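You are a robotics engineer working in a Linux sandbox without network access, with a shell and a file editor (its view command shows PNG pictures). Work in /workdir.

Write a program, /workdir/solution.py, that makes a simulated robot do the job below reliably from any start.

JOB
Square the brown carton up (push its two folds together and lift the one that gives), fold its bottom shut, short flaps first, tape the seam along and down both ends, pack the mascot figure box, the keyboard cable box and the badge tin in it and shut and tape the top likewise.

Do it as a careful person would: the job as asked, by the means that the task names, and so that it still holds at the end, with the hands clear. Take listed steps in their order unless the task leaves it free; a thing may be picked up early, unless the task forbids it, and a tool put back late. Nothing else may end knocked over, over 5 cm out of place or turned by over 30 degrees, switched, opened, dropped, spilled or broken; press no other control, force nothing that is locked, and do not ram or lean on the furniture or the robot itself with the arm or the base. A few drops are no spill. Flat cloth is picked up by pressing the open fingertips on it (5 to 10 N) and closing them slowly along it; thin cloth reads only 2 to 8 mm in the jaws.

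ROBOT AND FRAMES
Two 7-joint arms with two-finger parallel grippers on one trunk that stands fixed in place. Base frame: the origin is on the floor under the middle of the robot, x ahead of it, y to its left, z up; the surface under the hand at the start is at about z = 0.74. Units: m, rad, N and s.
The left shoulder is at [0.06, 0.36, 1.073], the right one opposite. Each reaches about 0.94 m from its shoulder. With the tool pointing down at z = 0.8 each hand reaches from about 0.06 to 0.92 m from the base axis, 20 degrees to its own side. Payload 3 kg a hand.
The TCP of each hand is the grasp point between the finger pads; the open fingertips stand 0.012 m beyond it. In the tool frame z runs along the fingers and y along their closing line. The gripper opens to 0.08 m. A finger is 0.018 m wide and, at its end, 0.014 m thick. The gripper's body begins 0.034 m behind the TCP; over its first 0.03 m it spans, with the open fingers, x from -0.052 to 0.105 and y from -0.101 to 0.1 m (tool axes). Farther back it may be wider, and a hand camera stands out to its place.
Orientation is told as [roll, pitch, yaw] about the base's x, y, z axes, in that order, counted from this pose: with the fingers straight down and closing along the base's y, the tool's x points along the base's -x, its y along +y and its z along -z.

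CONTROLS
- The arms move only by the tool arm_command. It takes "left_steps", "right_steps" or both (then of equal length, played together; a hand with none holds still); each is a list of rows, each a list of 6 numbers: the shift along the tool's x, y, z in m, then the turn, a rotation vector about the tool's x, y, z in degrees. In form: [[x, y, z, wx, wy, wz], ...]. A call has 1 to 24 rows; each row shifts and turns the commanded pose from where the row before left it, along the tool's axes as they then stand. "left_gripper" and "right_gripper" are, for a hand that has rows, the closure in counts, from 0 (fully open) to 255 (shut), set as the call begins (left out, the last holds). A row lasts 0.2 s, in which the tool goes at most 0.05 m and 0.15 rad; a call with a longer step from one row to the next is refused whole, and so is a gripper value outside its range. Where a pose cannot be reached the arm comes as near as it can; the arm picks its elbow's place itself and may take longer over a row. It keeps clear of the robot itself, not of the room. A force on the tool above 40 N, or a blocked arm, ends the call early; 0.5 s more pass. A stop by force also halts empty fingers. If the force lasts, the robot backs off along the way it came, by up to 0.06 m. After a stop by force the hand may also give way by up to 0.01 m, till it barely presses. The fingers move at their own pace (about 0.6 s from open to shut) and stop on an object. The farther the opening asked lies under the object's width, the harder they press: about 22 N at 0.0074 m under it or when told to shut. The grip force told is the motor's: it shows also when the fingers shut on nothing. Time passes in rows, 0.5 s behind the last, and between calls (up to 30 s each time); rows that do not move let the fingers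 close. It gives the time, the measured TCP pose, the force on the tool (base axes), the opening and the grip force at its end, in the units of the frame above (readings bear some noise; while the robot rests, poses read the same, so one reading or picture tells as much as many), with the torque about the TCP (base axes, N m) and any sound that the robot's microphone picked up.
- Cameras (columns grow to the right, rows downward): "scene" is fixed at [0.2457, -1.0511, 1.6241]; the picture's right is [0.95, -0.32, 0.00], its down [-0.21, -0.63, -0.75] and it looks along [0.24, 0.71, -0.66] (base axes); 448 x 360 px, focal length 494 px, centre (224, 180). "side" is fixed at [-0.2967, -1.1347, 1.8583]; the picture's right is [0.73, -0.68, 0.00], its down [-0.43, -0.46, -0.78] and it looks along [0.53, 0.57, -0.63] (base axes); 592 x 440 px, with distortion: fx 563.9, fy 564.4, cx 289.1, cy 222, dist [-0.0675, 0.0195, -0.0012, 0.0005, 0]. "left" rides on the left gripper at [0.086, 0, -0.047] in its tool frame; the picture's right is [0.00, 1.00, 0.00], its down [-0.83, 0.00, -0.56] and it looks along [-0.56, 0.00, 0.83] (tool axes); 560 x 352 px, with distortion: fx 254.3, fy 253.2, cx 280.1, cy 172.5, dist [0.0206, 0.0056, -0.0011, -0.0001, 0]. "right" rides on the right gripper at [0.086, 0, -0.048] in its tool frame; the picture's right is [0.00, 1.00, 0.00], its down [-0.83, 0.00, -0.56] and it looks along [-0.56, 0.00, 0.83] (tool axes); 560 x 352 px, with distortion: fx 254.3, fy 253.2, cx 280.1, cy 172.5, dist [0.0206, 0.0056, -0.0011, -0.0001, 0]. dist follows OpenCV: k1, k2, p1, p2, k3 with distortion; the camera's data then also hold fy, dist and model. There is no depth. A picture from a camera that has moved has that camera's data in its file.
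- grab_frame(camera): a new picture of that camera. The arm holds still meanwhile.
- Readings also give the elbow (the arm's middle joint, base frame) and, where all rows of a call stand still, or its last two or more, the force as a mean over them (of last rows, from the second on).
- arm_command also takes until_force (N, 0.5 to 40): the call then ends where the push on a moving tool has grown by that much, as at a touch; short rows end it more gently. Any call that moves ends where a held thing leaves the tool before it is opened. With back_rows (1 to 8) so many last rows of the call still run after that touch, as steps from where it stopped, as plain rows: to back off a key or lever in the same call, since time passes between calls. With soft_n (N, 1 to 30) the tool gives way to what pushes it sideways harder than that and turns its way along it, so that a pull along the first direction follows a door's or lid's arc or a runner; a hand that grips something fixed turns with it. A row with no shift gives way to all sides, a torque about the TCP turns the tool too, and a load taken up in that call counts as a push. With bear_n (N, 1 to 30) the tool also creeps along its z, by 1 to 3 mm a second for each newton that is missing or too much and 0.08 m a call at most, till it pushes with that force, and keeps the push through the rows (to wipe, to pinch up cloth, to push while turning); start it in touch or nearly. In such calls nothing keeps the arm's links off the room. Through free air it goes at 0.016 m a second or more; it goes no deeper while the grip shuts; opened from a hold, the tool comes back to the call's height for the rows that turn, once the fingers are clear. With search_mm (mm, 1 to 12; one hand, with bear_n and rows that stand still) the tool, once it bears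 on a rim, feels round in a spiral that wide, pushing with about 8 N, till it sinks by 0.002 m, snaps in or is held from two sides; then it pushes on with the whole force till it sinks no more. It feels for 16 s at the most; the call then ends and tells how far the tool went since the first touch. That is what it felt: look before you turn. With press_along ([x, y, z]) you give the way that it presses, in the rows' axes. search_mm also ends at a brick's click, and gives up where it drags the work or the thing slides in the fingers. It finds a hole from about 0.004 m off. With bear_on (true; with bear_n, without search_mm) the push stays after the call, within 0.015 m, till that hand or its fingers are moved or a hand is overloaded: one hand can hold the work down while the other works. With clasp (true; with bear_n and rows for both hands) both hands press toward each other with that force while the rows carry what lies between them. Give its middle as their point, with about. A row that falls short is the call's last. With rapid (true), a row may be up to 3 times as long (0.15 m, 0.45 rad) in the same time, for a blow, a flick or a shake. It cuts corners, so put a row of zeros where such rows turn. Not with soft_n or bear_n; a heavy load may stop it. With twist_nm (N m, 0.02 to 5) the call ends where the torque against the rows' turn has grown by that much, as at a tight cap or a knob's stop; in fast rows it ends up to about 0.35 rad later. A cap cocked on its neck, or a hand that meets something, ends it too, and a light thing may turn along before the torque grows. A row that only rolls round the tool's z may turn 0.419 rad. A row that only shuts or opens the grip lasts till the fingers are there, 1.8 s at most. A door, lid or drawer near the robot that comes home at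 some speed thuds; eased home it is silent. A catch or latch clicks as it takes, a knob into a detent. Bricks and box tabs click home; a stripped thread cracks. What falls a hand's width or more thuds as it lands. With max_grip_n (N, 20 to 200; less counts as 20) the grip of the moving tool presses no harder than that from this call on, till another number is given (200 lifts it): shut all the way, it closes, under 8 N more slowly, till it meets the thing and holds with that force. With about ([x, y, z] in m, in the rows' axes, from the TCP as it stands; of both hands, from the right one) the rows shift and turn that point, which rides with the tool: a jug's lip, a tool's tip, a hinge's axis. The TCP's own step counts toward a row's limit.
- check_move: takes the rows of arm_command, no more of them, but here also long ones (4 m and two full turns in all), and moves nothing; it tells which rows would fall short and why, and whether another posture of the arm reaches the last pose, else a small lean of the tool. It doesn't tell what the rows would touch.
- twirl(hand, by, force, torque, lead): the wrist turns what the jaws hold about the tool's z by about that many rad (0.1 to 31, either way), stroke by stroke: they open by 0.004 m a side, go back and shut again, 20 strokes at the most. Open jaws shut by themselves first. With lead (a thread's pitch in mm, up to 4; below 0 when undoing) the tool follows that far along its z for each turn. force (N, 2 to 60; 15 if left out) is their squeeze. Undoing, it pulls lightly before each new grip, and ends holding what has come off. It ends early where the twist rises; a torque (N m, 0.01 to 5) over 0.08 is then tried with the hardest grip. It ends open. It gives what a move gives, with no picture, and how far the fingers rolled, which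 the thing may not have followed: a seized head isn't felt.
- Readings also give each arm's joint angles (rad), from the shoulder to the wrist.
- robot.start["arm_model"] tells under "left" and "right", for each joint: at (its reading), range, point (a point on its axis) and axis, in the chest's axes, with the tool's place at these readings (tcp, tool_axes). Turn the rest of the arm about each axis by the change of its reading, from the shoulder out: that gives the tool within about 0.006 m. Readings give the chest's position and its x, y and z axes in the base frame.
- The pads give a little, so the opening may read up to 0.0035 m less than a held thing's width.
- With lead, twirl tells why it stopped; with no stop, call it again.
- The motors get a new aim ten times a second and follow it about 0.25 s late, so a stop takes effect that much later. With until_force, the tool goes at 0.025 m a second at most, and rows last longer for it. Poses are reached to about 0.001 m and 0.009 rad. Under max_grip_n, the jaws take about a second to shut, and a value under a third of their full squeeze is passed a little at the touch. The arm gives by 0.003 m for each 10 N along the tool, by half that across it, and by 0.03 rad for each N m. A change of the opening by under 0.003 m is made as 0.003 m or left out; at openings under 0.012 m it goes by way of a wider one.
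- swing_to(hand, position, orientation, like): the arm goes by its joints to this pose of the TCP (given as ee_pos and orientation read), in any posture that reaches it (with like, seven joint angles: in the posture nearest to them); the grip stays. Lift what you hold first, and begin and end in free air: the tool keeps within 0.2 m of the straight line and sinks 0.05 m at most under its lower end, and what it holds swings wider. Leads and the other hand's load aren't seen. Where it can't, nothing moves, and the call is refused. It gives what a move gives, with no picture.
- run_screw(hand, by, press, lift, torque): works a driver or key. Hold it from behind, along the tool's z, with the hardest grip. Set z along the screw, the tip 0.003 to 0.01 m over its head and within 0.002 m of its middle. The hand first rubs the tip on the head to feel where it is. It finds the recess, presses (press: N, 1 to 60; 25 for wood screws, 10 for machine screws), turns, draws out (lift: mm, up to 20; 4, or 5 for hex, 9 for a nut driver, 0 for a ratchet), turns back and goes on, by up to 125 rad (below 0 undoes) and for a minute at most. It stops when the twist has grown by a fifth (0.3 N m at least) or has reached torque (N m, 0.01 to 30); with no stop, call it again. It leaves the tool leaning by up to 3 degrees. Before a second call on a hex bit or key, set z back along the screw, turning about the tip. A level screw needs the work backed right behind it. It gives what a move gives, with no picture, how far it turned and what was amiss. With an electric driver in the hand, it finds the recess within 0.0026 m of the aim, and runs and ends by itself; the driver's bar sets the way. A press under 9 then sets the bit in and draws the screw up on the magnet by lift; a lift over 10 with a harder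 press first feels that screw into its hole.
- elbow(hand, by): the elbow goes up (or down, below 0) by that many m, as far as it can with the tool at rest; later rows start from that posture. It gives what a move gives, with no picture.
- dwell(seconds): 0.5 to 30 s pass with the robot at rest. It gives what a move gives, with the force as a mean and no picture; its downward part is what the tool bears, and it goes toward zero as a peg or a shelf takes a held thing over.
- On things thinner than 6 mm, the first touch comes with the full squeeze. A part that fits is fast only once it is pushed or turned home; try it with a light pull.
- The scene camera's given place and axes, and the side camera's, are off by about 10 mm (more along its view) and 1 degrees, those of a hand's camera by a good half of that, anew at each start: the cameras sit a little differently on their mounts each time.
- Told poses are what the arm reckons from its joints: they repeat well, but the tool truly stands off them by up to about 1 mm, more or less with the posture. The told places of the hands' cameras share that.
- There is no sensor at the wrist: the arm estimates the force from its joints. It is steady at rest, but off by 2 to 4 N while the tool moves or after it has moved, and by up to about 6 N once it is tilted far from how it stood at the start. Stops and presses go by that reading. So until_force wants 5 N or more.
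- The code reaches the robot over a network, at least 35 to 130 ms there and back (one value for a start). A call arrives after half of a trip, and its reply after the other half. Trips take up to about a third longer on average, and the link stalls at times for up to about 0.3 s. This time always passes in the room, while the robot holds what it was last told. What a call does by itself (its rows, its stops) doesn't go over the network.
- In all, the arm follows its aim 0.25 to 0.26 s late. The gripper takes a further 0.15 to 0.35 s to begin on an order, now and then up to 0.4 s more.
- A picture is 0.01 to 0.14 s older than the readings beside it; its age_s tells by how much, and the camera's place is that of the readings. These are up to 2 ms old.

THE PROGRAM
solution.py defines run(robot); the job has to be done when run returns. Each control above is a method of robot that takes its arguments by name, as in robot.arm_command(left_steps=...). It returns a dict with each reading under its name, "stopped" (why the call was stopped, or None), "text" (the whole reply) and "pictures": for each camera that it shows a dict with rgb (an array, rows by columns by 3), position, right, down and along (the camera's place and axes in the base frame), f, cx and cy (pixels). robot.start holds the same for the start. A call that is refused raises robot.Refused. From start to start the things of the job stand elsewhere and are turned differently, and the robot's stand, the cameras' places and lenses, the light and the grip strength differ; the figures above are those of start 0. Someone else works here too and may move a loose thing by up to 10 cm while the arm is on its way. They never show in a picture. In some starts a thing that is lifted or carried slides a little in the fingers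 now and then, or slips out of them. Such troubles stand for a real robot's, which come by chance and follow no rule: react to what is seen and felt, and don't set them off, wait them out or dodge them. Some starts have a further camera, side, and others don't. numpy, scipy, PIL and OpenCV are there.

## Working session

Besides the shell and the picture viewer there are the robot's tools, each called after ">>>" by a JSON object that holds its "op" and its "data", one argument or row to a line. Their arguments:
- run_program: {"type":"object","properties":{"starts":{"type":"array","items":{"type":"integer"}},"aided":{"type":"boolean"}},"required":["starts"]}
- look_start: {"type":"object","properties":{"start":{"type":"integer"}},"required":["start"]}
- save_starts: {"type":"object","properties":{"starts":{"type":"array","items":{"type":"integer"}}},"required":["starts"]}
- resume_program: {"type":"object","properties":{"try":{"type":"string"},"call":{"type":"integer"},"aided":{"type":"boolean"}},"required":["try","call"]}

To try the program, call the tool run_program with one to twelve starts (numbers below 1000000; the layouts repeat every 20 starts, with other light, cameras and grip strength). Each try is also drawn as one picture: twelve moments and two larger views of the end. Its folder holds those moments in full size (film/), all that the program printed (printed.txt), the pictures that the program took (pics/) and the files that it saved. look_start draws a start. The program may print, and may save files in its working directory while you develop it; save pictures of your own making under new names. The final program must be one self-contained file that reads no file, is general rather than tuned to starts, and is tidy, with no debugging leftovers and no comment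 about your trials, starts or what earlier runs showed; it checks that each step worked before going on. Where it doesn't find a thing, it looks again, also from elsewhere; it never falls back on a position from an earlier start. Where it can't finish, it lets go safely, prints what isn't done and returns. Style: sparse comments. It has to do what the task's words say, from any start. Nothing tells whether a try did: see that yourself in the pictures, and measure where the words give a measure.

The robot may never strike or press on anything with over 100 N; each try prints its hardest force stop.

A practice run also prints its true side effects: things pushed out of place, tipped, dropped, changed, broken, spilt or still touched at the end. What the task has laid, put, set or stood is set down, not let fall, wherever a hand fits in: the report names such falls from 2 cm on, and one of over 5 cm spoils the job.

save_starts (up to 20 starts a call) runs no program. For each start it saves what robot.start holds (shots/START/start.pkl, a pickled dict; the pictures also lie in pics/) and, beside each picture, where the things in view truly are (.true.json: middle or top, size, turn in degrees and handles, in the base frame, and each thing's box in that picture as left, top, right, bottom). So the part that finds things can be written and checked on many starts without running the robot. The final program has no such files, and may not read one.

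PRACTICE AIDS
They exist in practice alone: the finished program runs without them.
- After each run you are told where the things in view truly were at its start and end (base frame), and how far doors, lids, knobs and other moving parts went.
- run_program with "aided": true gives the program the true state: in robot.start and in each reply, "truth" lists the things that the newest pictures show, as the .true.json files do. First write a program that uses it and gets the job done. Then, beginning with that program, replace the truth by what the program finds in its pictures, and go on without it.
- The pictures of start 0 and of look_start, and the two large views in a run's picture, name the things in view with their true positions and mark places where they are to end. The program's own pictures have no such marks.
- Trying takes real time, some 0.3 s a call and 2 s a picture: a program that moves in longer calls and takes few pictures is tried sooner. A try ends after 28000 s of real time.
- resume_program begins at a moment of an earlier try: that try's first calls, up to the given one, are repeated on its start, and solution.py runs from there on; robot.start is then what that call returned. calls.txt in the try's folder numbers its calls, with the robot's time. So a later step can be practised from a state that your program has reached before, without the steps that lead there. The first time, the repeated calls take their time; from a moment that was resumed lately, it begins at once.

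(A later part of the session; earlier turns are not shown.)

```bash
cd /workdir && cat src/steps.py
```

```text
# ---------------------------------------------------------------- the job

SURVEY = (((0.36, 0.22, 1.20), (0.60, 0.20), 0), ((0.45, 0.12, 1.16), (0.52, 0.30), 50),
          ((0.50, 0.24, 1.20), (0.50, 0.20), 0), ((0.48, 0.40, 1.16), (0.56, 0.20), -50),
          ((0.60, 0.42, 1.18), (0.52, 0.16), -100))
PARKED = {'left': (vec(0.42, 0.25, CLEAR), down(-20)), 'right': (vec(0.46, -0.52, CLEAR), down(20))}
HOVER, SIDEWAYS = (-0.19, 0.05, -20), 0
GUN_WRIST, PINCH_WRIST = (1.8, 0.2, 1.1), (1.7, 0.8, 0.3)
# where the end walls are clasped: distance from the taped face, offset from the middle
TIPPING, RISING = (0.034, 0.042), (0.088, 0.033)
# lean when picking up, depth of the grip, sideways tilt and offset when setting down
PACKING = {'mascot figure box': (24, 0.011, -14, -0.012), 'keyboard cable box': (30, 0.008, 20, 0.017),
           'badge tin': (-18, 0.002, -4, -0.002)}


def spots(x, y, yaws, step=0.012):
    return np.array([(*p, yaw) for p in lattice(*zip(x, y), step) for yaw in yaws])


def choose(candidates, gaps, enough, near, weight=0.03):
    """The spot with the most room, up to enough; of like ones the nearest."""
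    best = np.argmax(np.minimum(gaps, enough) - weight * vec(*[Place(*c).gap(near) for c in candidates]))
    return Place(*candidates[best]), gaps[best]


class Job:
    def __init__(self, robot):
        self.arms = Arms(robot)
        self.eyes = Eyes(self.arms)
        self.items = {}
        self.flat = self.box = self.gun = self.tray = self.foot = self.edge = None
        self.home = self.home_room = None

    # ------------------------------------------------------------ looking and planning

    def survey(self):
        arms = self.arms
        arms.rise(CLEAR)
        views = []
        for (x, y, z), (tx, ty), yaw in SURVEY:
            arms.move(grip=dict.fromkeys(HANDS, OPEN), **{
                h: viewing(vec(x, s * (y + 0.08) - 0.12, z), vec(tx, s * (ty - 0.04) - 0.12, TABLE), s * yaw)
                for h, s in SIDE.items()})
            views += self.eyes.shoot(*HANDS)
        self.eyes.calibrate(views)
        self.flat, self.gun, self.items, self.tray, self.foot, self.edge = self.eyes.everything(views)

    def solids(self):
        return self.fixed() + [item_solid(name, *item) for name, item in self.items.items()]

    def patch(self, yaws, x=(0.12, 0.29), step=0.012):
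        """Spots between the tape gun and the things to pack."""
        return spots(self.edge + vec(*x), self.gun.y + vec(0.19, 0.39), yaws, step)

    def look_at_flat(self):
        self.arms.rise(TABLE + 0.16)
        for _ in range(2):
            spot = Place(self.flat.x, self.flat.y, np.clip(self.flat.yaw, -115, -65))
            self.arms.move(**{h: viewing(spot.at(-0.24 * s, 0, 0.27), spot.at(-0.07 * s), spot.yaw + 90 - 90 * s)
                              for h, s in SIDE.items()})
            before, self.flat = self.flat, self.eyes.flat(self.eyes.shoot(*HANDS), self.flat)
            if self.flat.gap(before) < 0.04:
                break

    def look_at_box(self, state, hands=HANDS):
        for _ in range(2):
            spot = Place(self.box.x, self.box.y, 90)
            self.arms.travel(grip=dict.fromkeys(hands, OPEN), **{
                h: viewing(spot.at(0.22 * SIDE[h], 0.11, 0.42), spot.at(0.04 * SIDE[h], 0, 0.1), -58 * SIDE[h]) for h in hands})
            before, self.box = self.box, self.eyes.box(self.eyes.shoot(*hands), self.box, state)
            note('box', self.box)
            if self.box.gap(before) < 0.06:
                break

    def fixed(self):
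        return gun_solids(self.gun) + [solid(self.tray, TRAY), leaflet_solid(self.foot)]

    def elbow_room(self, candidates):
        """The room there is to fold and pack the carton at these spots."""
        rim = RIM['top']
        shape = underside(outline(END, FACE), hand_points(
            at_walls(ORIGIN, END, rim, 25, 0.01), on_short_flaps(ORIGIN, rim, -0.03, 0.045), on_short_flaps(ORIGIN, rim, 0.022, -0.018),
            *[pinching_long_flap(ORIGIN, rim, h, a, b) for h in HANDS for a, b in ((0, 0), (0, 0.05), (35, 0), (66, 0))]))
        reaching = hand_points(*map(self.best_grasp, self.items)) * vec(1, 1, 0) + TABLE * Z if self.items else ORIGIN.at()[None]
        x, yaw = candidates[:, 0], candidates[:, 2]
        return np.min([room(shape, candidates, self.fixed()),
                       [distance(reaching, [solid(Place(*c), (2 * END, 2 * FACE, 0.3), -0.1)]).min() for c in candidates],
                       0.02 + leeway([{'left': in_box(ORIGIN, 20, 0.017, 0.25)}, on_long_flaps(ORIGIN, RIM['bottom'], 10, 0.08)], candidates),
                       x - 0.44, x - self.edge - 0.1, 0.045 - 0.005 * np.abs(yaw - 91)], 0)

    def taping_spot(self, end):
        """Where the carton can be taped and turned right round."""
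        rim = RIM[end]
        moments = [at_walls(Place(0, 0, yaw - TAPING_YAW), half, rim, 0, 0.012) for yaw in range(TAPING_YAW - 90, TAPING_YAW + 1, 15) for half in (END, FACE)]
        shape = underside([ORIGIN.at() + np.hypot(END, FACE) * heading(a) for a in range(0, 360, 8)],
                          hand_points(at_walls(ORIGIN, END, rim, 25, 0.012), *moments))
        candidates = spots((0.44, 0.58), self.gun.y + vec(0.23, 0.43), (TAPING_YAW,))
        gaps = np.min([room(shape, candidates, self.solids()), candidates[:, 0] - self.edge - 0.1,
                       0.015 + leeway(moments + [{'left': on_seam(ORIGIN, rim, 0.05, 0.08)}], candidates)], 0)
        spot, gap = choose(candidates, gaps, 0.03, self.box)
        note('taping', spot, gap)
        return spot

    def plan_home(self):
        candidates = spots((0.45, 0.58), self.gun.y + vec(0.19, 0.39), (88, 91, 94))
        self.home, self.home_room = choose(candidates, self.elbow_room(candidates), 0.035, Place(0.51, -0.16, 91))
        note('home', self.home, self.home_room)

    # ------------------------------------------------------------ squaring up

    def make_room(self):
        """Slides the flat carton until the fingers fit beside both folds."""
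        body = outline(0.18, 0.126)
        shape = underside(hand_points(squeeze(ORIGIN, *SQUEEZE[0][:4], -0.005)), body)
        moments = [squeeze(ORIGIN, *key) for key in SQUEEZE]
        for tries in range(8):
            self.look_at_flat()
            flat, solids = self.flat, self.solids()
            candidates = in_reach(moments, self.patch(range(-110, -69, 5), step=0.006))
            goal, best = choose(candidates, room(shape, candidates, solids), 0.012, flat, 0.05)
            gap = room(shape, flat.spot, solids)[0]
            note('flat', flat, gap, goal, best)
            if (abs(flat.yaw + 90) < 26 and flat.x > self.edge + 0.105 and gap > min(0.004, best - 0.001 * (2 + tries))
                    and (len(in_reach(moments, flat.spot)) or flat.gap(goal) < 0.02)):
                return
            turn = wrap(goal.yaw - flat.yaw)
            stops = self.patch(flat.yaw + np.clip(turn * np.linspace(0.4 * (abs(turn) > 45), 1, 5), -45, 45))
            stops = np.vstack([goal.spot[:int(abs(turn) <= 45)], stops])
            ends = [flat.spot, goal.spot] if abs(turn) < 90 else [flat.spot]
            gaps = np.min([room(body, end + k * (stops - end), solids) for end in ends for k in (0.33, 0.67, 1)], 0)
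            self.slide(choose(stops, gaps, min(0.002, room(body, flat.spot, solids)[0]), goal, 0.02)[0])
        raise Trouble('there is no room to squeeze the carton')

    def slide(self, goal):
        turn = wrap(goal.yaw - self.flat.yaw)
        start = Place(self.flat.x, self.flat.y, -90 - min(turn, 0))
        end = Place(goal.x, goal.y, start.yaw + turn)
        note('slide', goal)
        self.arms.play([on_flat(start, 0.1), on_flat(start, 0.012)], grip=dict.fromkeys(HANDS, counts(0.04)))
        self.arms.play([on_flat(start, -0.003)], 0.005)
        self.arms.play([on_flat(start.toward(end, k), -0.003) for k in np.linspace(0, 1, 3 + int(abs(turn) / 4))], 0.012)
        self.arms.play([on_flat(end, 0.008)], 0.006)
        self.flat = goal

    def squeezing(self):
        return (self.arms.force('right') - self.arms.force('left')) @ self.flat.u / 2

    def square_up(self):
        arms = self.arms
        self.make_room()
        flat = self.flat
        moments = [upend(ORIGIN, 0.126, 90, s) for s in (0, 0.027, 0.054)]
        candidates = in_reach(moments, self.patch(range(-105, -69, 5), (0.11, 0.29)))
        shape = underside(outline(0.1, 0.14), hand_points(*moments))
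        stand, gap = choose(candidates, room(shape, candidates, self.solids()), 0.02, flat)
        note('stand', stand, gap)
        keys = np.array(SQUEEZE, float)
        beside = squeeze(flat, *keys[0, :4], -0.005)
        arms.play([{h: shifted(p, z * Z) for h, p in beside.items()} for z in (0.08, 0.025)],
                  grip=dict.fromkeys(HANDS, counts(0.049)))
        arms.play([beside], 0.008)
        note('beside', *[arms.lag(h) * 1000 for h in HANDS])
        arms.play([squeeze(flat, *keys[0])], 0.004)
        keys[:2, 4] += np.clip(0.0005 * (26 - self.squeezing()), 0, 0.008)
        arms.play([squeeze(flat, *keys[0])], 0.002)
        note('pressed', *[arms.lag(h) * 1000 for h in HANDS])
        arms.play([squeeze(flat, *key) for key in ramp(keys[:2], (2, 9, 9, 9, 1)) + ramp(keys[1:3], (3.5, 4, 4, 4, 1))[1:]])
        note('lifted', *[arms.lag(h) * 1000 for h in HANDS])
        turned = flat.moved(0.03, 0, min(-92 - flat.yaw, 0)).moved(-0.03)
        arms.play([squeeze(flat.toward(turned, np.clip((key[1] - 25) / 25 + (key[0] > 128), 0, 1)), *key)
                   for key in ramp(keys[2:], (4.5, 4, 4, 4, 1))[1:]])
        note('diamond', *[arms.lag(h) * 1000 for h in HANDS])
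        start = turned.moved(*(sum(p for p, _ in squeeze(ORIGIN, *SQUEEZE[-1]).values())[:2] / 2))
        arms.play([upend(start, z, 0) for z in (0.16, 0.175, 0.195)]
                  + [upend(start.toward(stand, k), 0.21, 90 * k) for k in np.linspace(0, 1, 16)]
                  + [upend(stand, z, 90) for z in (0.18, 0.15, 0.135, 0.13, 0.126)])
        note('stood', *[arms.lag(h) * 1000 for h in HANDS])
        arms.play([upend(stand, 0.126, 90, s) for s in (0.002, 0.005, 0.012, 0.02, 0.03, 0.04, 0.048, 0.056)])
        arms.play([upend(stand, z, 90, s) for z, s in ((0.14, 0.064), (0.18, 0.08), (0.34, 0.09))])
        self.box = stand.moved(turn=141)

    def carry(self, end, lift=0.008):
        """Takes the standing carton by its near flap to where it is worked on."""
        arms, rim, box = self.arms, RIM[end], self.box
        arms.travel(right=PARKED['right'], left=over_near_flap(box, rim, 0.06), grip={'left': counts(0.05)})
        arms.move(0.02, left=over_near_flap(box, rim))
        arms.grip(left=SHUT)
        note('pinch', arms.width('left'))
        arms.move(0.02, left=[over_near_flap(box.toward(self.home, k), rim, lift) for k in np.linspace(0, 1, 6)])
        arms.move(0.004, left=over_near_flap(self.home, rim))
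        arms.grip(left=counts(0.04))
        arms.move(left=over_near_flap(self.home, rim, 0.06))
        self.box = self.home

    def turn(self, end, *stops, slant=0):
        """Slides the carton between the open fingers of both hands; each stop is a spot and an angle to turn by."""
        arms, stop = self.arms, None

        def hands(place, half, *offsets):
            return at_walls(place, half, RIM[end], max(slant, (place.yaw - 55) / 6), *offsets)

        for to, by in stops:
            quarters = round((80 - self.box.yaw - by / 2) / 90)
            start, half = self.box.moved(turn=90 * quarters), FACE if quarters % 2 else END
            if stop:
                arms.play([hands(stop.toward(start, k), END, 0.01, 0.05) for k in np.linspace(0, 1, 7)])
            else:
                arms.travel(**hands(start, END, 0.04, 0.1), grip=dict.fromkeys(HANDS, OPEN))
            stop = Place(to.x, to.y, start.yaw + by)
            arms.play([hands(start, half, 0.018, 0.05), hands(start, half, 0.014)], 0.02)
            arms.play([hands(start, half, -0.002)], 0.005)
            arms.play([hands(start.toward(stop, k), half, -0.002) for k in np.linspace(0, 1, 3 + int(abs(by) / 4))[1:]], 0.014)
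            note('turned', *[arms.lag(h) * 1000 for h in HANDS])
            arms.play([hands(stop, half, 0.008)], 0.005)
            arms.play([hands(stop, half, 0.01, 0.05)])
            self.box = Place(to.x, to.y, 90 + wrap(self.box.yaw + by - 90, 180))

    def bring_home(self, end, state):
        for _ in range(3):
            self.look_at_box(state)
            if self.elbow_room(self.box.spot)[0] > min(0.015, self.home_room - 0.006):
                return
            self.carry(end, 0.008 if end == 'bottom' or self.items else 0)
        raise Trouble('the carton cannot be moved into reach')

    # ------------------------------------------------------------ folding

    def fold_short_flaps(self, end):
        arms, rim, box = self.arms, RIM[end], self.box
        arms.travel(**on_short_flaps(box, rim, -0.035, 0.13))
        arms.play([on_short_flaps(box, rim, -0.03, 0.045)])
        arms.play([on_short_flaps(box, rim, 0.022, 0.045), on_short_flaps(box, rim, 0.022, 0.002)], 0.008)
        arms.play([on_short_flaps(box, rim, 0.022, -0.016)], 0.005)
        note('shorts', *[arms.lag(h) * 1000 for h in HANDS])
        arms.play([on_short_flaps(box, rim, 0.022, 0.06)], 0.015)
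        arms.play([on_short_flaps(box, rim, 0, 0.12)])

    def fold_long_flaps(self, end):
        arms, rim, box = self.arms, RIM[end], self.box

        def pinch(hand, angle, back=0):
            return pinching_long_flap(box, rim, hand, angle, back)

        arms.travel(PINCH_WRIST, {'left': counts(0.04)}, left=pinch('left', 0, 0.05))
        arms.travel(grip={'right': OPEN}, right=across_short_flaps(box, rim, 0.05))
        arms.move(0.012, left=pinch('left', 0), right=across_short_flaps(box, rim, -0.004))
        arms.grip(left=SHUT)
        note('far pinched', arms.width('left'), arms.lag('right') * 1000)
        arms.move(left=[pinch('left', a) for a in range(3, 37, 3)])
        note('far 36')
        arms.move(right=[across_short_flaps(box, rim, 0.12), shifted(across_short_flaps(box, rim, 0.18), -0.1 * box.u)])
        arms.travel((0.3, 0.6, 0.3), {'right': counts(0.04)}, right=pinch('right', 0, 0.05))
        arms.move(0.012, left=[pinch('left', a) for a in range(42, 67, 6)],
                  right=[pinch('right', 0, b) for b in np.linspace(0.04, 0, 5)])
        arms.grip(right=SHUT)
        note('near pinched', arms.width('right'))
        arms.move(right=[pinch('right', a) for a in (*range(3, 30, 3), *range(30, 67, 6))])
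        note('both 66')
        arms.play([{h: pinch(h, a) for h in HANDS} for a in range(60, 35, -6)])
        arms.grip(**dict.fromkeys(HANDS, counts(0.035)))
        arms.play([{h: pinch(h, 36, 0.05) for h in HANDS}], 0.02)

    def crease(self, end):
        """Presses both long flaps flat, so that they spring back only half way."""
        arms, rim, box = self.arms, RIM[end], self.box
        arms.travel(**on_long_flaps(box, rim, 10), grip=dict.fromkeys(HANDS, SHUT))
        arms.play([on_long_flaps(box, rim, a) for a in range(15, 96, 5)])
        note('creased', *[arms.lag(h) * 1000 for h in HANDS])
        arms.play([on_long_flaps(box, rim, a) for a in range(85, 24, -15)] + [on_long_flaps(box, rim, 25, 0.08)])

    def hold_seam(self, end):
        arms, rim, box = self.arms, RIM[end], self.box
        arms.travel(left=on_seam(box, rim, 0.05, 0.065), grip={'left': OPEN})
        for height, opening in ((0.028, 0.08), (0.014, 0.06), (-0.008, 0.045)):
            arms.move(0.006, left=on_seam(box, rim, 0.05, height), grip={'left': counts(opening)})
        note('held', arms.lag('left') * 1000)

    # ------------------------------------------------------------ taping

    def with_gun(self, *poses):
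        return [compose(pose, self.hold) for pose in poses]

    def take_gun(self):
        arms = self.arms
        arms.travel(right=PARKED['right'], grip={'right': counts(0.042)})
        for _ in range(4):
            self.hold = on_handle(GUN_LEAN - 4)
            arms.swing('right', self.with_gun(gun_lying(self.gun, 0.16))[0], GUN_WRIST)
            note('over')
            self.gun = self.eyes.gun(self.eyes.shoot('right'), self.gun)
            arms.move(right=self.with_gun(gun_lying(self.gun, 0.04)))
            if arms.move(0.008, right=self.with_gun(gun_lying(self.gun)), until_force=12, must=False):
                arms.grip(right=SHUT)
                self.hold = on_handle()
                arms.move(0.02, right=self.with_gun(gun_lying(self.gun, 0.06)))
                self.gun_state('lifted')
                if 0.016 < arms.width('right') < 0.028:
                    return
            arms.move(right=self.with_gun(gun_lying(self.gun, 0.06)), grip={'right': counts(0.042)})
        raise Trouble('the tape gun cannot be picked up')

    def carrying(self, end):
        """Hand poses from above the gun's place to where it hangs beside the carton's right end."""
        (start, R), (goal, goal_R) = self.with_gun(gun_lying(self.gun, 0.06), rolling(self.box, RIM[end], *HOVER))
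        turn = Rotation.from_matrix(goal_R @ R.T).as_rotvec()
        turn -= 2 * np.pi * unit(turn) * (turn @ R[:, 2] > 0)
        return [(start + k * (goal - start) + 4 * k * (1 - k) * vec(0, -0.06, 0.04), Rotation.from_rotvec(k * turn).as_matrix() @ R)
                for k in np.linspace(0, 1, 25)]

    def fetch_gun(self, end, state):
        arms = self.arms
        self.look_at_box((end, state))
        self.take_gun()
        arms.move(0.03, right=self.carrying(end))
        self.gun_state('hung', True)

    def return_gun(self, end):
        arms = self.arms
        arms.move(0.03, right=self.carrying(end)[::-1])
        self.gun_state('back', True)
        arms.move(0.02, right=self.with_gun(gun_lying(self.gun, 0.015)))
        arms.move(0.004, right=self.with_gun(gun_lying(self.gun, -0.006)), until_force=8, must=False)
        note('laid', (arms.pose('right')[0] - self.gun.at()) * 1000)
        arms.grip(right=counts(0.042))
        arms.move(right=shifted(arms.aim['right'], 0.16 * Z))
        arms.swing('right', PARKED['right'])

    def gun_state(self, tag, fix=False):
        h = self.hold; e = true_hold(self); r = roller_at(self)
        if not fix: self.hold = h
        note(tag, e[0], r, self.arms.width('right') * 1000, self.arms.heard)
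        self.arms.heard = ''

    def lay_strip(self, end):
        """Tapes from half way down the right end wall to beyond the middle of the seam, and cuts the tape there."""
        arms, rim, box = self.arms, RIM[end], self.box
        keys = [HOVER]

        def roll(step, *more):
            arms.move(step, right=self.with_gun(*[rolling(box.moved(0, SIDEWAYS), rim, *key) for key in ramp([keys[-1], *more], (0.05, 0.05, 5))[1:]]))
            keys.extend(more)
            self.gun_state(str(more[-1]))

        roll(0.03, (-0.137, -0.05, -48))
        roll(0.005, (-0.114, -0.05, -48))
        roll(0.008, (-0.114, -0.006, -48))
        roll(0.004, (-0.116, 0.002, -42), (-0.113, 0.008, -30), (-0.106, 0.009, -22))
        roll(0.006, (-0.09, 0.008, -18), (-0.05, 0.008, -18))
        arms.move(0.012, left=[on_seam(box, rim, s, h) for s, h in ((0.05, 0.008), (0.092, 0.008), (0.092, -0.005))])
        note('hop', arms.lag('left') * 1000)
        roll(0.012, (0.035, 0.008, -18))
        roll(0.012, (0.035, 0.008, -30))
        roll(0.012, (0.035, 0.008, -36))
        roll(0.012, (0.035, 0.008, -42))
        roll(0.008, (0.033, 0.02, -42))
        roll(0.03, (0.02, 0.05, -40), HOVER)
        arms.move(left=[on_seam(box, rim, 0.092, 0.03), on_seam(box, rim, 0.14, 0.13)])
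        pic(arms, 'left')

    # ------------------------------------------------------------ turning over

    def quarter_turn(self, start, goal, corners, rolls):
        """Turns the carton about the line between its clasped end walls; corners are (v, z) from that line."""
        arms = self.arms

        def height(turn):
            return max(-v * sin(turn) - z * cos(turn) for v, z in corners)

        def hands(k, lift, left_gap=-0.005, right_gap=None):
            return clasp(start.toward(goal, k), height(90 * k) + lift, rolls[0] + k * (rolls[1] - rolls[0]),
                         left_gap, left_gap if right_gap is None else right_gap)

        arms.play([hands(0, 0.1, 0.03), hands(0, 0.04, 0.018)], grip={'left': counts(0.05), 'right': SHUT})
        arms.play([hands(0, 0, 0.012)], 0.015)
        arms.play([hands(0, 0, 0.004, 0.012), hands(0, 0, -0.004, 0.012), hands(0, 0, -0.009, -0.001)], 0.004)
        start = start.moved(-0.004)
        note('clasp', *[arms.lag(h) * 1000 for h in HANDS])
        arms.play([hands(0, 0.006), hands(0, 0.014)] + [hands(k, 0.014 + 0.02 * sin(180 * k)) for k in np.linspace(0.05, 1, 20)], 0.03)
        note('turned', *[arms.lag(h) * 1000 for h in HANDS])
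        arms.play([hands(1, 0), hands(1, 0, 0.004)], 0.004)
        arms.play([hands(1, 0.003, 0.012), hands(1, 0.05, 0.018), hands(1, 0.12, 0.03)])

    def free_spot(self, body, moments, x, near):
        candidates = in_reach(moments, self.patch(range(77, 98, 5), x))
        shape = underside(body, hand_points(*moments))
        spot, gap = choose(candidates, room(shape, candidates, self.solids()), 0.018, near, 0.06)
        note('flip', spot, gap)
        return spot

    def turn_over(self):
        arms, tall = self.arms, RIM['bottom'] + 0.007
        self.turn('bottom', (self.box, 90 - self.box.yaw))
        upright = self.free_spot(outline(END, FACE), [clasp(ORIGIN.moved(0, -RISING[1]), RISING[0], 0, 0.012, 0.012)],
                                 (0.11, 0.33), self.home)
        face = self.free_spot(outline(END, tall / 2) + tall / 2 * Y,
                              [clasp(ORIGIN.moved(0, TIPPING[0]), FACE + TIPPING[1], 45, 0.012, 0.012),
                               clasp(ORIGIN.moved(0, RISING[0]), FACE + RISING[1], -90, 0.012, 0.012)],
                              (0.17, 0.38), upright.moved(0, -0.06))
        start = clasp(self.box.moved(0, TIPPING[1]), 0.25, -45, 0.03, 0.03)
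        arms.travel((1.5, 0.8, 1.2), left=start['left'])
        arms.travel((0.3, 0.6, 0.3), right=start['right'])
        self.quarter_turn(self.box.moved(0, TIPPING[1]), face.moved(0, TIPPING[0]),
                          [(v - TIPPING[1], TIPPING[0] - z) for v in (-FACE, FACE) for z in (0, tall)], (-45, 45))
        self.quarter_turn(face.moved(0, RISING[0]), upright.moved(0, -RISING[1]),
                          [(v - RISING[0], z - RISING[1]) for v in (0, tall) for z in (-FACE, FACE)], (-90, 0))
        self.box = upright

    # ------------------------------------------------------------ packing

    def best_grasp(self, name):
        item = self.items[name]
        yaw = np.interp(item[0].x, (0.55, 0.7), (130, 10)) if 'tin' in name else 55 + wrap(item[0].yaw - 55, 180)
        return on_item(item, *PACKING[name][:2], yaw)

    def pick(self, name):
        arms = self.arms
        for _ in range(4):
            p, R = self.best_grasp(name)
            place = self.items[name][0]
            above = vec(np.clip(p[0], 0.42, 0.72), p[1], TABLE + 0.27), R
            arms.travel(left=above, grip={'left': counts(0.072)})
            self.items[name] = self.eyes.item(name, self.eyes.shoot('left'), self.items[name])
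            if self.items[name][0].gap(place) > 0.03:
                continue
            p, R = self.best_grasp(name)
            arms.move(left=[(p + 0.07 * Z, R), (p + 0.035 * Z, R)])
            if arms.move(0.008, left=(p, R), until_force=12, must=False):
                arms.grip(left=SHUT)
                arms.move(left=[(p + 0.06 * Z, R), above])
                note('picked', name, arms.width('left'))
                if abs(arms.width('left') - ITEMS[name][1]) < 0.006:
                    return
            arms.grip(left=counts(0.072))
        raise Trouble(f'the {name} cannot be picked up')

    def pack(self, name):
        arms, key = self.arms, PACKING[name][2:]
        self.pick(name)
        del self.items[name]
        box = self.box = self.eyes.box(self.eyes.shoot('right'), self.box, ('top', 'open'))
        arms.move(left=[(arms.aim['left'][0], down(-60)), in_box(box, *key, 0.27), in_box(box, *key, 0.23)])
        arms.move(0.005, left=in_box(box, *key, 0.07), until_force=7, must=False)
        note('placed', name, (arms.pose('left')[0] - box.at()) * 1000)
        arms.grip(left=counts(0.068))
        arms.move(0.025, left=in_box(box, *key, 0.25))
        arms.move(left=in_box(box, 0, 0.03, 0.27))
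        self.eyes.shoot('left'); t = TRUTH[name]
        note('lies', (np.array([box.u, box.v, Z]) @ (vec(*t['centre']) - box.at())) * 1000, t['yaw'], t['tilt'])
```

```bash
cd /workdir && cat src/stub.py src/dev.py exp/m2.py mkm.sh
```

```text
def note(tag, *a):
    A = JOB[0].arms if JOB else None
    f = lambda x: f'({x.x:.3f},{x.y:.3f},{x.yaw:.0f})' if isinstance(x, Place) else f'{x:.3f}' if isinstance(x, (float, np.floating)) else str(x.round(1)) if isinstance(x, np.ndarray) else str(x)
    s = f"{getattr(A, 'n', 0)} {tag} " + ' '.join(map(f, a))
    _notes.write(f"{s} | t={A.now['t']:.0f} F{A.force('left').round()}{A.force('right').round()} {cart()} q" + ' '.join(str(vec(*A.now[h + '_joint angles']).round(1)) for h in HANDS) + '\n'); _notes.flush()
JOB = []
_notes = open('notes.txt', 'w')
def fresh(n):
    t = TRUTH.get(n)
    return t if t and t.get('k') == _take.k else None
def true_box(up):
    c = TRUTH['brown carton']; a = heading(c['yaw']); n = np.cross(Z, a) * (1 if up == 'bottom' else -1)
    w = [TRUTH.get(f'brown carton {k} wall') for k in ('left', 'right', 'back')]
    al = max((x for x in w[:2] if x), key=lambda x: x['k'])['now']
    if w[0] and w[1] and min(w[0]['k'], w[1]['k']) > c['k']:
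        l, r = vec(*w[0]['centre']), vec(*w[1]['centre']); m = (l + r) / 2; yaw = bearing(l - r)
    else:
        m = vec(*c['centre']) + 0.0767 * sin(al) * n + 0.075 * cos(al) * a; yaw = c['yaw']
    return Place(m[0], m[1], 90 + wrap(yaw - 90, 180))
class Eyes:
    def __init__(self, arms): self.arms = arms
    def shoot(self, *hands):
        out = []
        for h in hands:
            self.arms.call('grab_frame', camera=h); out.append(self.arms.n)
        return out
    def calibrate(self, views): pass
    def log(self, kind, views, guess, found, *more):
        P = lambda p: [p.x, p.y, p.yaw] if p else None
        open('looks.jsonl', 'a').write(json.dumps([kind, views, P(guess), P(found), *more]) + '\n'); return found
    def everything(self, views):
        P = lambda t: Place(*t['centre'][:2], t['yaw'])
        lead = TRUTH['purple lead']['centre']; e, y0 = lead[0] - .305, lead[1] - .345
        l = TRUTH.get('carton leaflet'); leaf = P(l) if l else Place(e + .505, y0 - .22, -90)
        return (self.flat(views, None), self.gun(views, None), {n: self.item(n, views, None) for n in ITEMS}, P(TRUTH['keyboard cable box']), leaf.moved(0, -.0965), e)
    def flat(self, views, guess):
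        t = max((TRUTH.get(n, {'k': -1}) for n in ('brown carton inside', 'brown carton')), key=lambda t: t['k'])
        return self.log('flat', views, guess, Place(*t['top'][:2], t['yaw']).moved(.075, .045) if 'top' in t else Place(*t['centre'][:2], t['yaw']).moved(.075))
    def gun(self, views, guess):
        t = TRUTH['red tape gun']; return self.log('gun', views, guess, Place(*t['centre'][:2], t['yaw']))
    def item(self, name, views, guess):
        t = TRUTH[name]; return self.log(name, views, guess and guess[0], Place(*t['centre'][:2], t['yaw'])), ITEMS[name], t['foot_top_z'][0] - TABLE
    def box(self, views, guess, state):
        return self.log('box', views, guess, true_box(state[0]), state)


# ================================================================ DEV ONLY
import json
np.set_printoptions(precision=3, suppress=True, linewidth=170)
TRUTH = {}
_log = open('truth.jsonl', 'w')
_rows = open('rows.jsonl', 'w')
_call = Arms.call
def _take(o, name=''):
    tr = o.get('truth')
    if isinstance(tr, dict): tr = tr.get('things', tr)
    _take.k = getattr(_take, 'k', 0) + 1
    for t in tr or []: TRUTH[t['name']] = dict(t, k=_take.k)
    if name == 'grab_frame': _log.write(json.dumps({'k': _take.k - 1, 'things': tr}) + '\n'); _log.flush()
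def _dev_call(self, name, **args):
    q0 = {h: list(self.now[h + '_joint angles']) for h in HANDS}; t0 = self.now['t']
    o = _call(self, name, **args); _take(o, name)
    if name in ('arm_command', 'swing_to', 'elbow'): _rows.write(json.dumps([name, args, q0, {h: list(o[h + '_joint angles']) for h in HANDS}, o['t'] - t0, [str(v) for k, v in o.items() if 'reach' in k]]) + '\n'); _rows.flush()
    self.n = getattr(self, 'n', 0) + 1
    return o
Arms.call = _dev_call
def pic(A, *cams):
    for c in cams:
        if c in A.robot.start.get('pictures', {}) or c != 'side':
            try: A.call('grab_frame', camera=c)
            except A.robot.Refused: pass
def T(n): return TRUTH['brown carton' + (' ' + n if n else '')]
def cart():
    s = ' '.join(f"{n[13:].replace(' flap','').replace(' bottom','B').replace(' top','T').replace(' wall','W')}={t['now']:.0f}" for n, t in sorted(TRUTH.items()) if 'now' in t and n.startswith('brown'))
    c = TRUTH.get('brown carton', {})
    return f"C{c.get('centre')} {c.get('yaw')} {c.get('tilt')} {s}"
def say(A, tag, q=False, c=True):
    print(f"[{tag}] t={A.now['t']:.0f} F", A.force('left').round(), A.force('right').round(), cart() if c else '')
    if q: print('     q', *(vec(*A.now[h + '_joint angles']).round(2) for h in HANDS))
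def true_hold(J, cams=('scene',)):
    pic(J.arms, *cams); t = TRUTH['red tape gun']; p, R = J.arms.pose('right'); H, R0 = on_handle(GUN_LEAN)
    c, h = [R0 @ R.T @ (vec(*q) - p) for q in (t['centre'], t['handles'][0])]
    want = vec(0, 0, .029) - H
    Q = Rotation.from_rotvec(np.cross(unit(want), unit(c))); J.hold = (H, Q.as_matrix().T @ R0)
    return Q.as_rotvec(degrees=True)[1:], np.linalg.norm(c) * 1000
def roller_at(J):
    p, R = J.arms.pose('right'); q = p + R @ J.hold[1].T @ (ROLLER - J.hold[0]) - J.box.at()
    return vec(q @ J.box.u, q @ J.box.v, q[2]) * 1000
import pickle, base64
def prepare(J, end):
    J.bring_home(end, (end, 'open')); J.fold_short_flaps(end); J.look_at_box((end, 'shorts'))
    J.fold_long_flaps(end)
def taping(end):
    k = end[0].upper()
    return [('tape' + k, lambda J: (J.crease(end), J.turn(end, (J.taping_spot(end), TAPING_YAW - J.box.yaw), slant=25))),
            ('gun' + k, lambda J: J.fetch_gun(end, 'ajar')), ('lay' + k, lambda J: (J.hold_seam(end), J.lay_strip(end))), ('back' + k, lambda J: J.return_gun(end)),
            ('half' + k, lambda J: (J.turn(end, (J.box, -90), (J.box, TAPING_YAW - J.box.yaw - 90)), pic(J.arms, 'scene'))),
            ('gun2' + k, lambda J: J.fetch_gun(end, 'shut')), ('lay2' + k, lambda J: (J.hold_seam(end), J.lay_strip(end))),
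            ('back2' + k, lambda J: (J.return_gun(end), J.look_at_box((end, 'shut')), pic(J.arms, 'scene')))]
def packing(J, name):
    J.arms.travel(right=viewing(J.box.at(-0.24, 0.17, 0.43), J.box.at(-0.05, 0, 0.12), 15)); J.pack(name)
STAGES = [('survey', lambda J: (J.survey(), J.plan_home())), ('square', lambda J: J.square_up()), ('foldB', lambda J: prepare(J, 'bottom')),
          *taping('bottom'), ('flip', lambda J: J.turn_over()), ('home', lambda J: J.bring_home('top', ('top', 'open'))),
          *[(n[:4], lambda J, n=n: packing(J, n)) for n in ITEMS], ('foldT', lambda J: prepare(J, 'top')), *taping('top')]
def freeze(x):
    if isinstance(x, Place): return ('PLACE', x.x, x.y, x.yaw)
    if isinstance(x, dict): return {k: freeze(v) for k, v in x.items() if k not in ('arms', 'eyes')}
    return type(x)(map(freeze, x)) if type(x) in (list, tuple) else x
def thaw(x):
    if type(x) is tuple and len(x) == 4 and isinstance(x[0], str) and x[0] == 'PLACE': return Place(*x[1:])
    if isinstance(x, dict): return {k: thaw(v) for k, v in x.items()}
    return type(x)(map(thaw, x)) if type(x) in (list, tuple) else x
def run(robot):
    J = Job(robot); JOB.append(J); A = J.arms; names = [n for n, _ in STAGES]; first, last = 0, len(names)
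    if 'RESUME' in globals():
        name, A.n, A.aim, job, eyes, truth, _take.k = thaw(pickle.loads(base64.b64decode(RESUME)))
        J.__dict__.update(job); J.eyes.__dict__.update(eyes); TRUTH.update(truth); first = names.index(name)
    else: _take(robot.start); A.n = 0
    if globals().get('UNTIL'): last = names.index(UNTIL) + 1
    try:
        for name, stage in STAGES[first:last]:
            if 'MOCK' not in globals(): pickle.dump(freeze((name, A.n, A.aim, J.__dict__, J.eyes.__dict__, TRUTH, _take.k)), open(f'state_{name}.pkl', 'wb'))
            stage(J)
    except (Trouble, robot.Refused) as e:
        note('TROUBLE', e); print('TROUBLE', e); pic(A, 'scene', 'side')
#!/bin/bash
cd /workdir && ./mk.sh src/base.py src/shapes.py src/dev.py src/stub.py src/steps.py exp/m2.py && { [ -z "$1" ] || tools/res.sh "$@"; }
```

```bash
cd /workdir; ls; ls runs | tail -20; ls runs/071_start0; cat tools/res.sh mk.sh tools/n.sh tools/at.py tools/last.py
```

```text
__pycache__
exp
mk.sh
mkm.sh
pics
runs
shots
solution.py
src
start0
tools
v
058_start6
059_start0
059_start1
060_start0
061_start0
061_start8
062_start0
063_start0
064_start0
065_start0
066_start0
067_start0
068_start8
069_start0
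070_start0
071_start0
071_start1
071_start15
071_start2
071_start7
calls.txt
film
film.png
looks.jsonl
notes.txt
pics
printed.txt
rows.jsonl
solution.py
state_back2B.pkl
state_back2T.pkl
state_backB.pkl
state_backT.pkl
state_badg.pkl
state_flip.pkl
state_foldB.pkl
state_foldT.pkl
state_gun2B.pkl
state_gun2T.pkl
state_gunB.pkl
state_gunT.pkl
state_halfB.pkl
state_halfT.pkl
state_home.pkl
state_keyb.pkl
state_lay2B.pkl
state_lay2T.pkl
state_layB.pkl
state_layT.pkl
state_masc.pkl
state_square.pkl
state_survey.pkl
state_tapeB.pkl
state_tapeT.pkl
truth.jsonl
#!/bin/bash
# res.sh RUN STAGE [UNTIL]: appends the saved state to solution.py, prints the call to resume from
python3 - "$@" <<'P'
import sys,glob,pickle,base64
f=sorted(glob.glob(f'runs/{sys.argv[1]}*/state_{sys.argv[2]}.pkl'))[-1]; b=open(f,'rb').read()
open('solution.py','a').write(f"\nRESUME = {base64.b64encode(b)!r}\nUNTIL = {(sys.argv[3:] or [None])[0]!r}\n"); print(f.split('/')[1], 'call', pickle.loads(b)[1])
P
#!/bin/bash
cat "$@" > /workdir/solution.py && python3 -m py_compile /workdir/solution.py
#!/bin/bash
# n.sh run [from-line] [cols]: notes without joint angles
for d in runs/$1*; do echo "== $d"; tail -n +${2:-1} $d/notes.txt | sed -e 's/ q\[.*//' -e 's/  */ /g' -e 's/\[ /[/g' -e 's/\. / /g' -e 's/\.\]/]/g' -e 's/ [a-z]*[BT]=-\?0\b//g' -e 's/ backW=[0-9]*//' -e 's/ rightW=[0-9]*//' | cut -c1-${3:-200}; done
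"""at.py RUN cols x,y call:z[:cam] ... : crops round a point from the pictures nearest to those calls -> v/a.png"""
import cv2,glob,numpy as np,json,sys,os
def pictures(run):
    d=glob.glob('runs/'+run+'*')[0]; fs=[f for f in sorted(glob.glob(d+'/pics/*.png'))]
    ks=[json.loads(l)['k']-1 for l in open(d+'/truth.jsonl')]; return dict(zip(ks,fs[len(fs)-len(ks):]))
def cropat(f,P,r=.19,size=380):
    c=json.load(open(f[:-4]+'.json')); d=np.array(P)-c['position']; z=d@c['along']; u=c['cx']+c['f']*(d@c['right'])/z; v=c['cy']+c['f']*(d@c['down'])/z
    k=size/2/(r*c['f']/z); s=-1 if 'left' in f or 'right' in f else 1
    return cv2.warpAffine(cv2.imread(f),np.array([[s*k,0,size/2-s*k*u],[0,s*k,size*.4-s*k*v]]),(size,int(size*.8)),flags=cv2.INTER_CUBIC)
if __name__=='__main__':
    if os.path.exists('v/a.png'): os.remove('v/a.png')
    cols=int(sys.argv[2]); im=[]
    for a in sys.argv[4:]:
        a=a.split(':'); P=pictures(a[3] if len(a)>3 else sys.argv[1]); k=min((k for k in P if (a[2] if len(a)>2 else 'left') in P[k]),key=lambda k:abs(k-int(a[0])))
        xy=(a[4] if len(a)>4 else sys.argv[3]).split(',')
        i=cropat(P[k],[*map(float,xy),float(a[1])],float(os.environ.get('R',.17))); cv2.putText(i,f'{k} {P[k][-9:-4]}',(4,14),0,.5,(255,255,255)); im.append(i)
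    im+=[im[0]*0]*(-len(im)%cols); cv2.imwrite('v/a.png',np.vstack([np.hstack(im[i:i+cols]) for i in range(0,len(im),cols)]))
import sys,glob,os; sys.path.insert(0,'tools')
from mont import mont
from PIL import Image
# last.py n cols scale [filter] [run]
n,cols,sc=int(sys.argv[1]),int(sys.argv[2]),float(sys.argv[3]); flt=sys.argv[4] if len(sys.argv)>4 else ''
run=sorted(glob.glob('runs/'+(sys.argv[5] if len(sys.argv)>5 else '')+'*'))[-1]
fs=sorted(f for f in glob.glob(run+'/pics/*.png') if flt in os.path.basename(f))[-n:]
ims=[Image.open(f).convert('RGB').rotate(180) if ('left' in f or 'right' in f) else Image.open(f).convert('RGB') for f in fs]
mont(ims,'v/a.png',cols,sc,[f.split('/')[-1] for f in fs])
```

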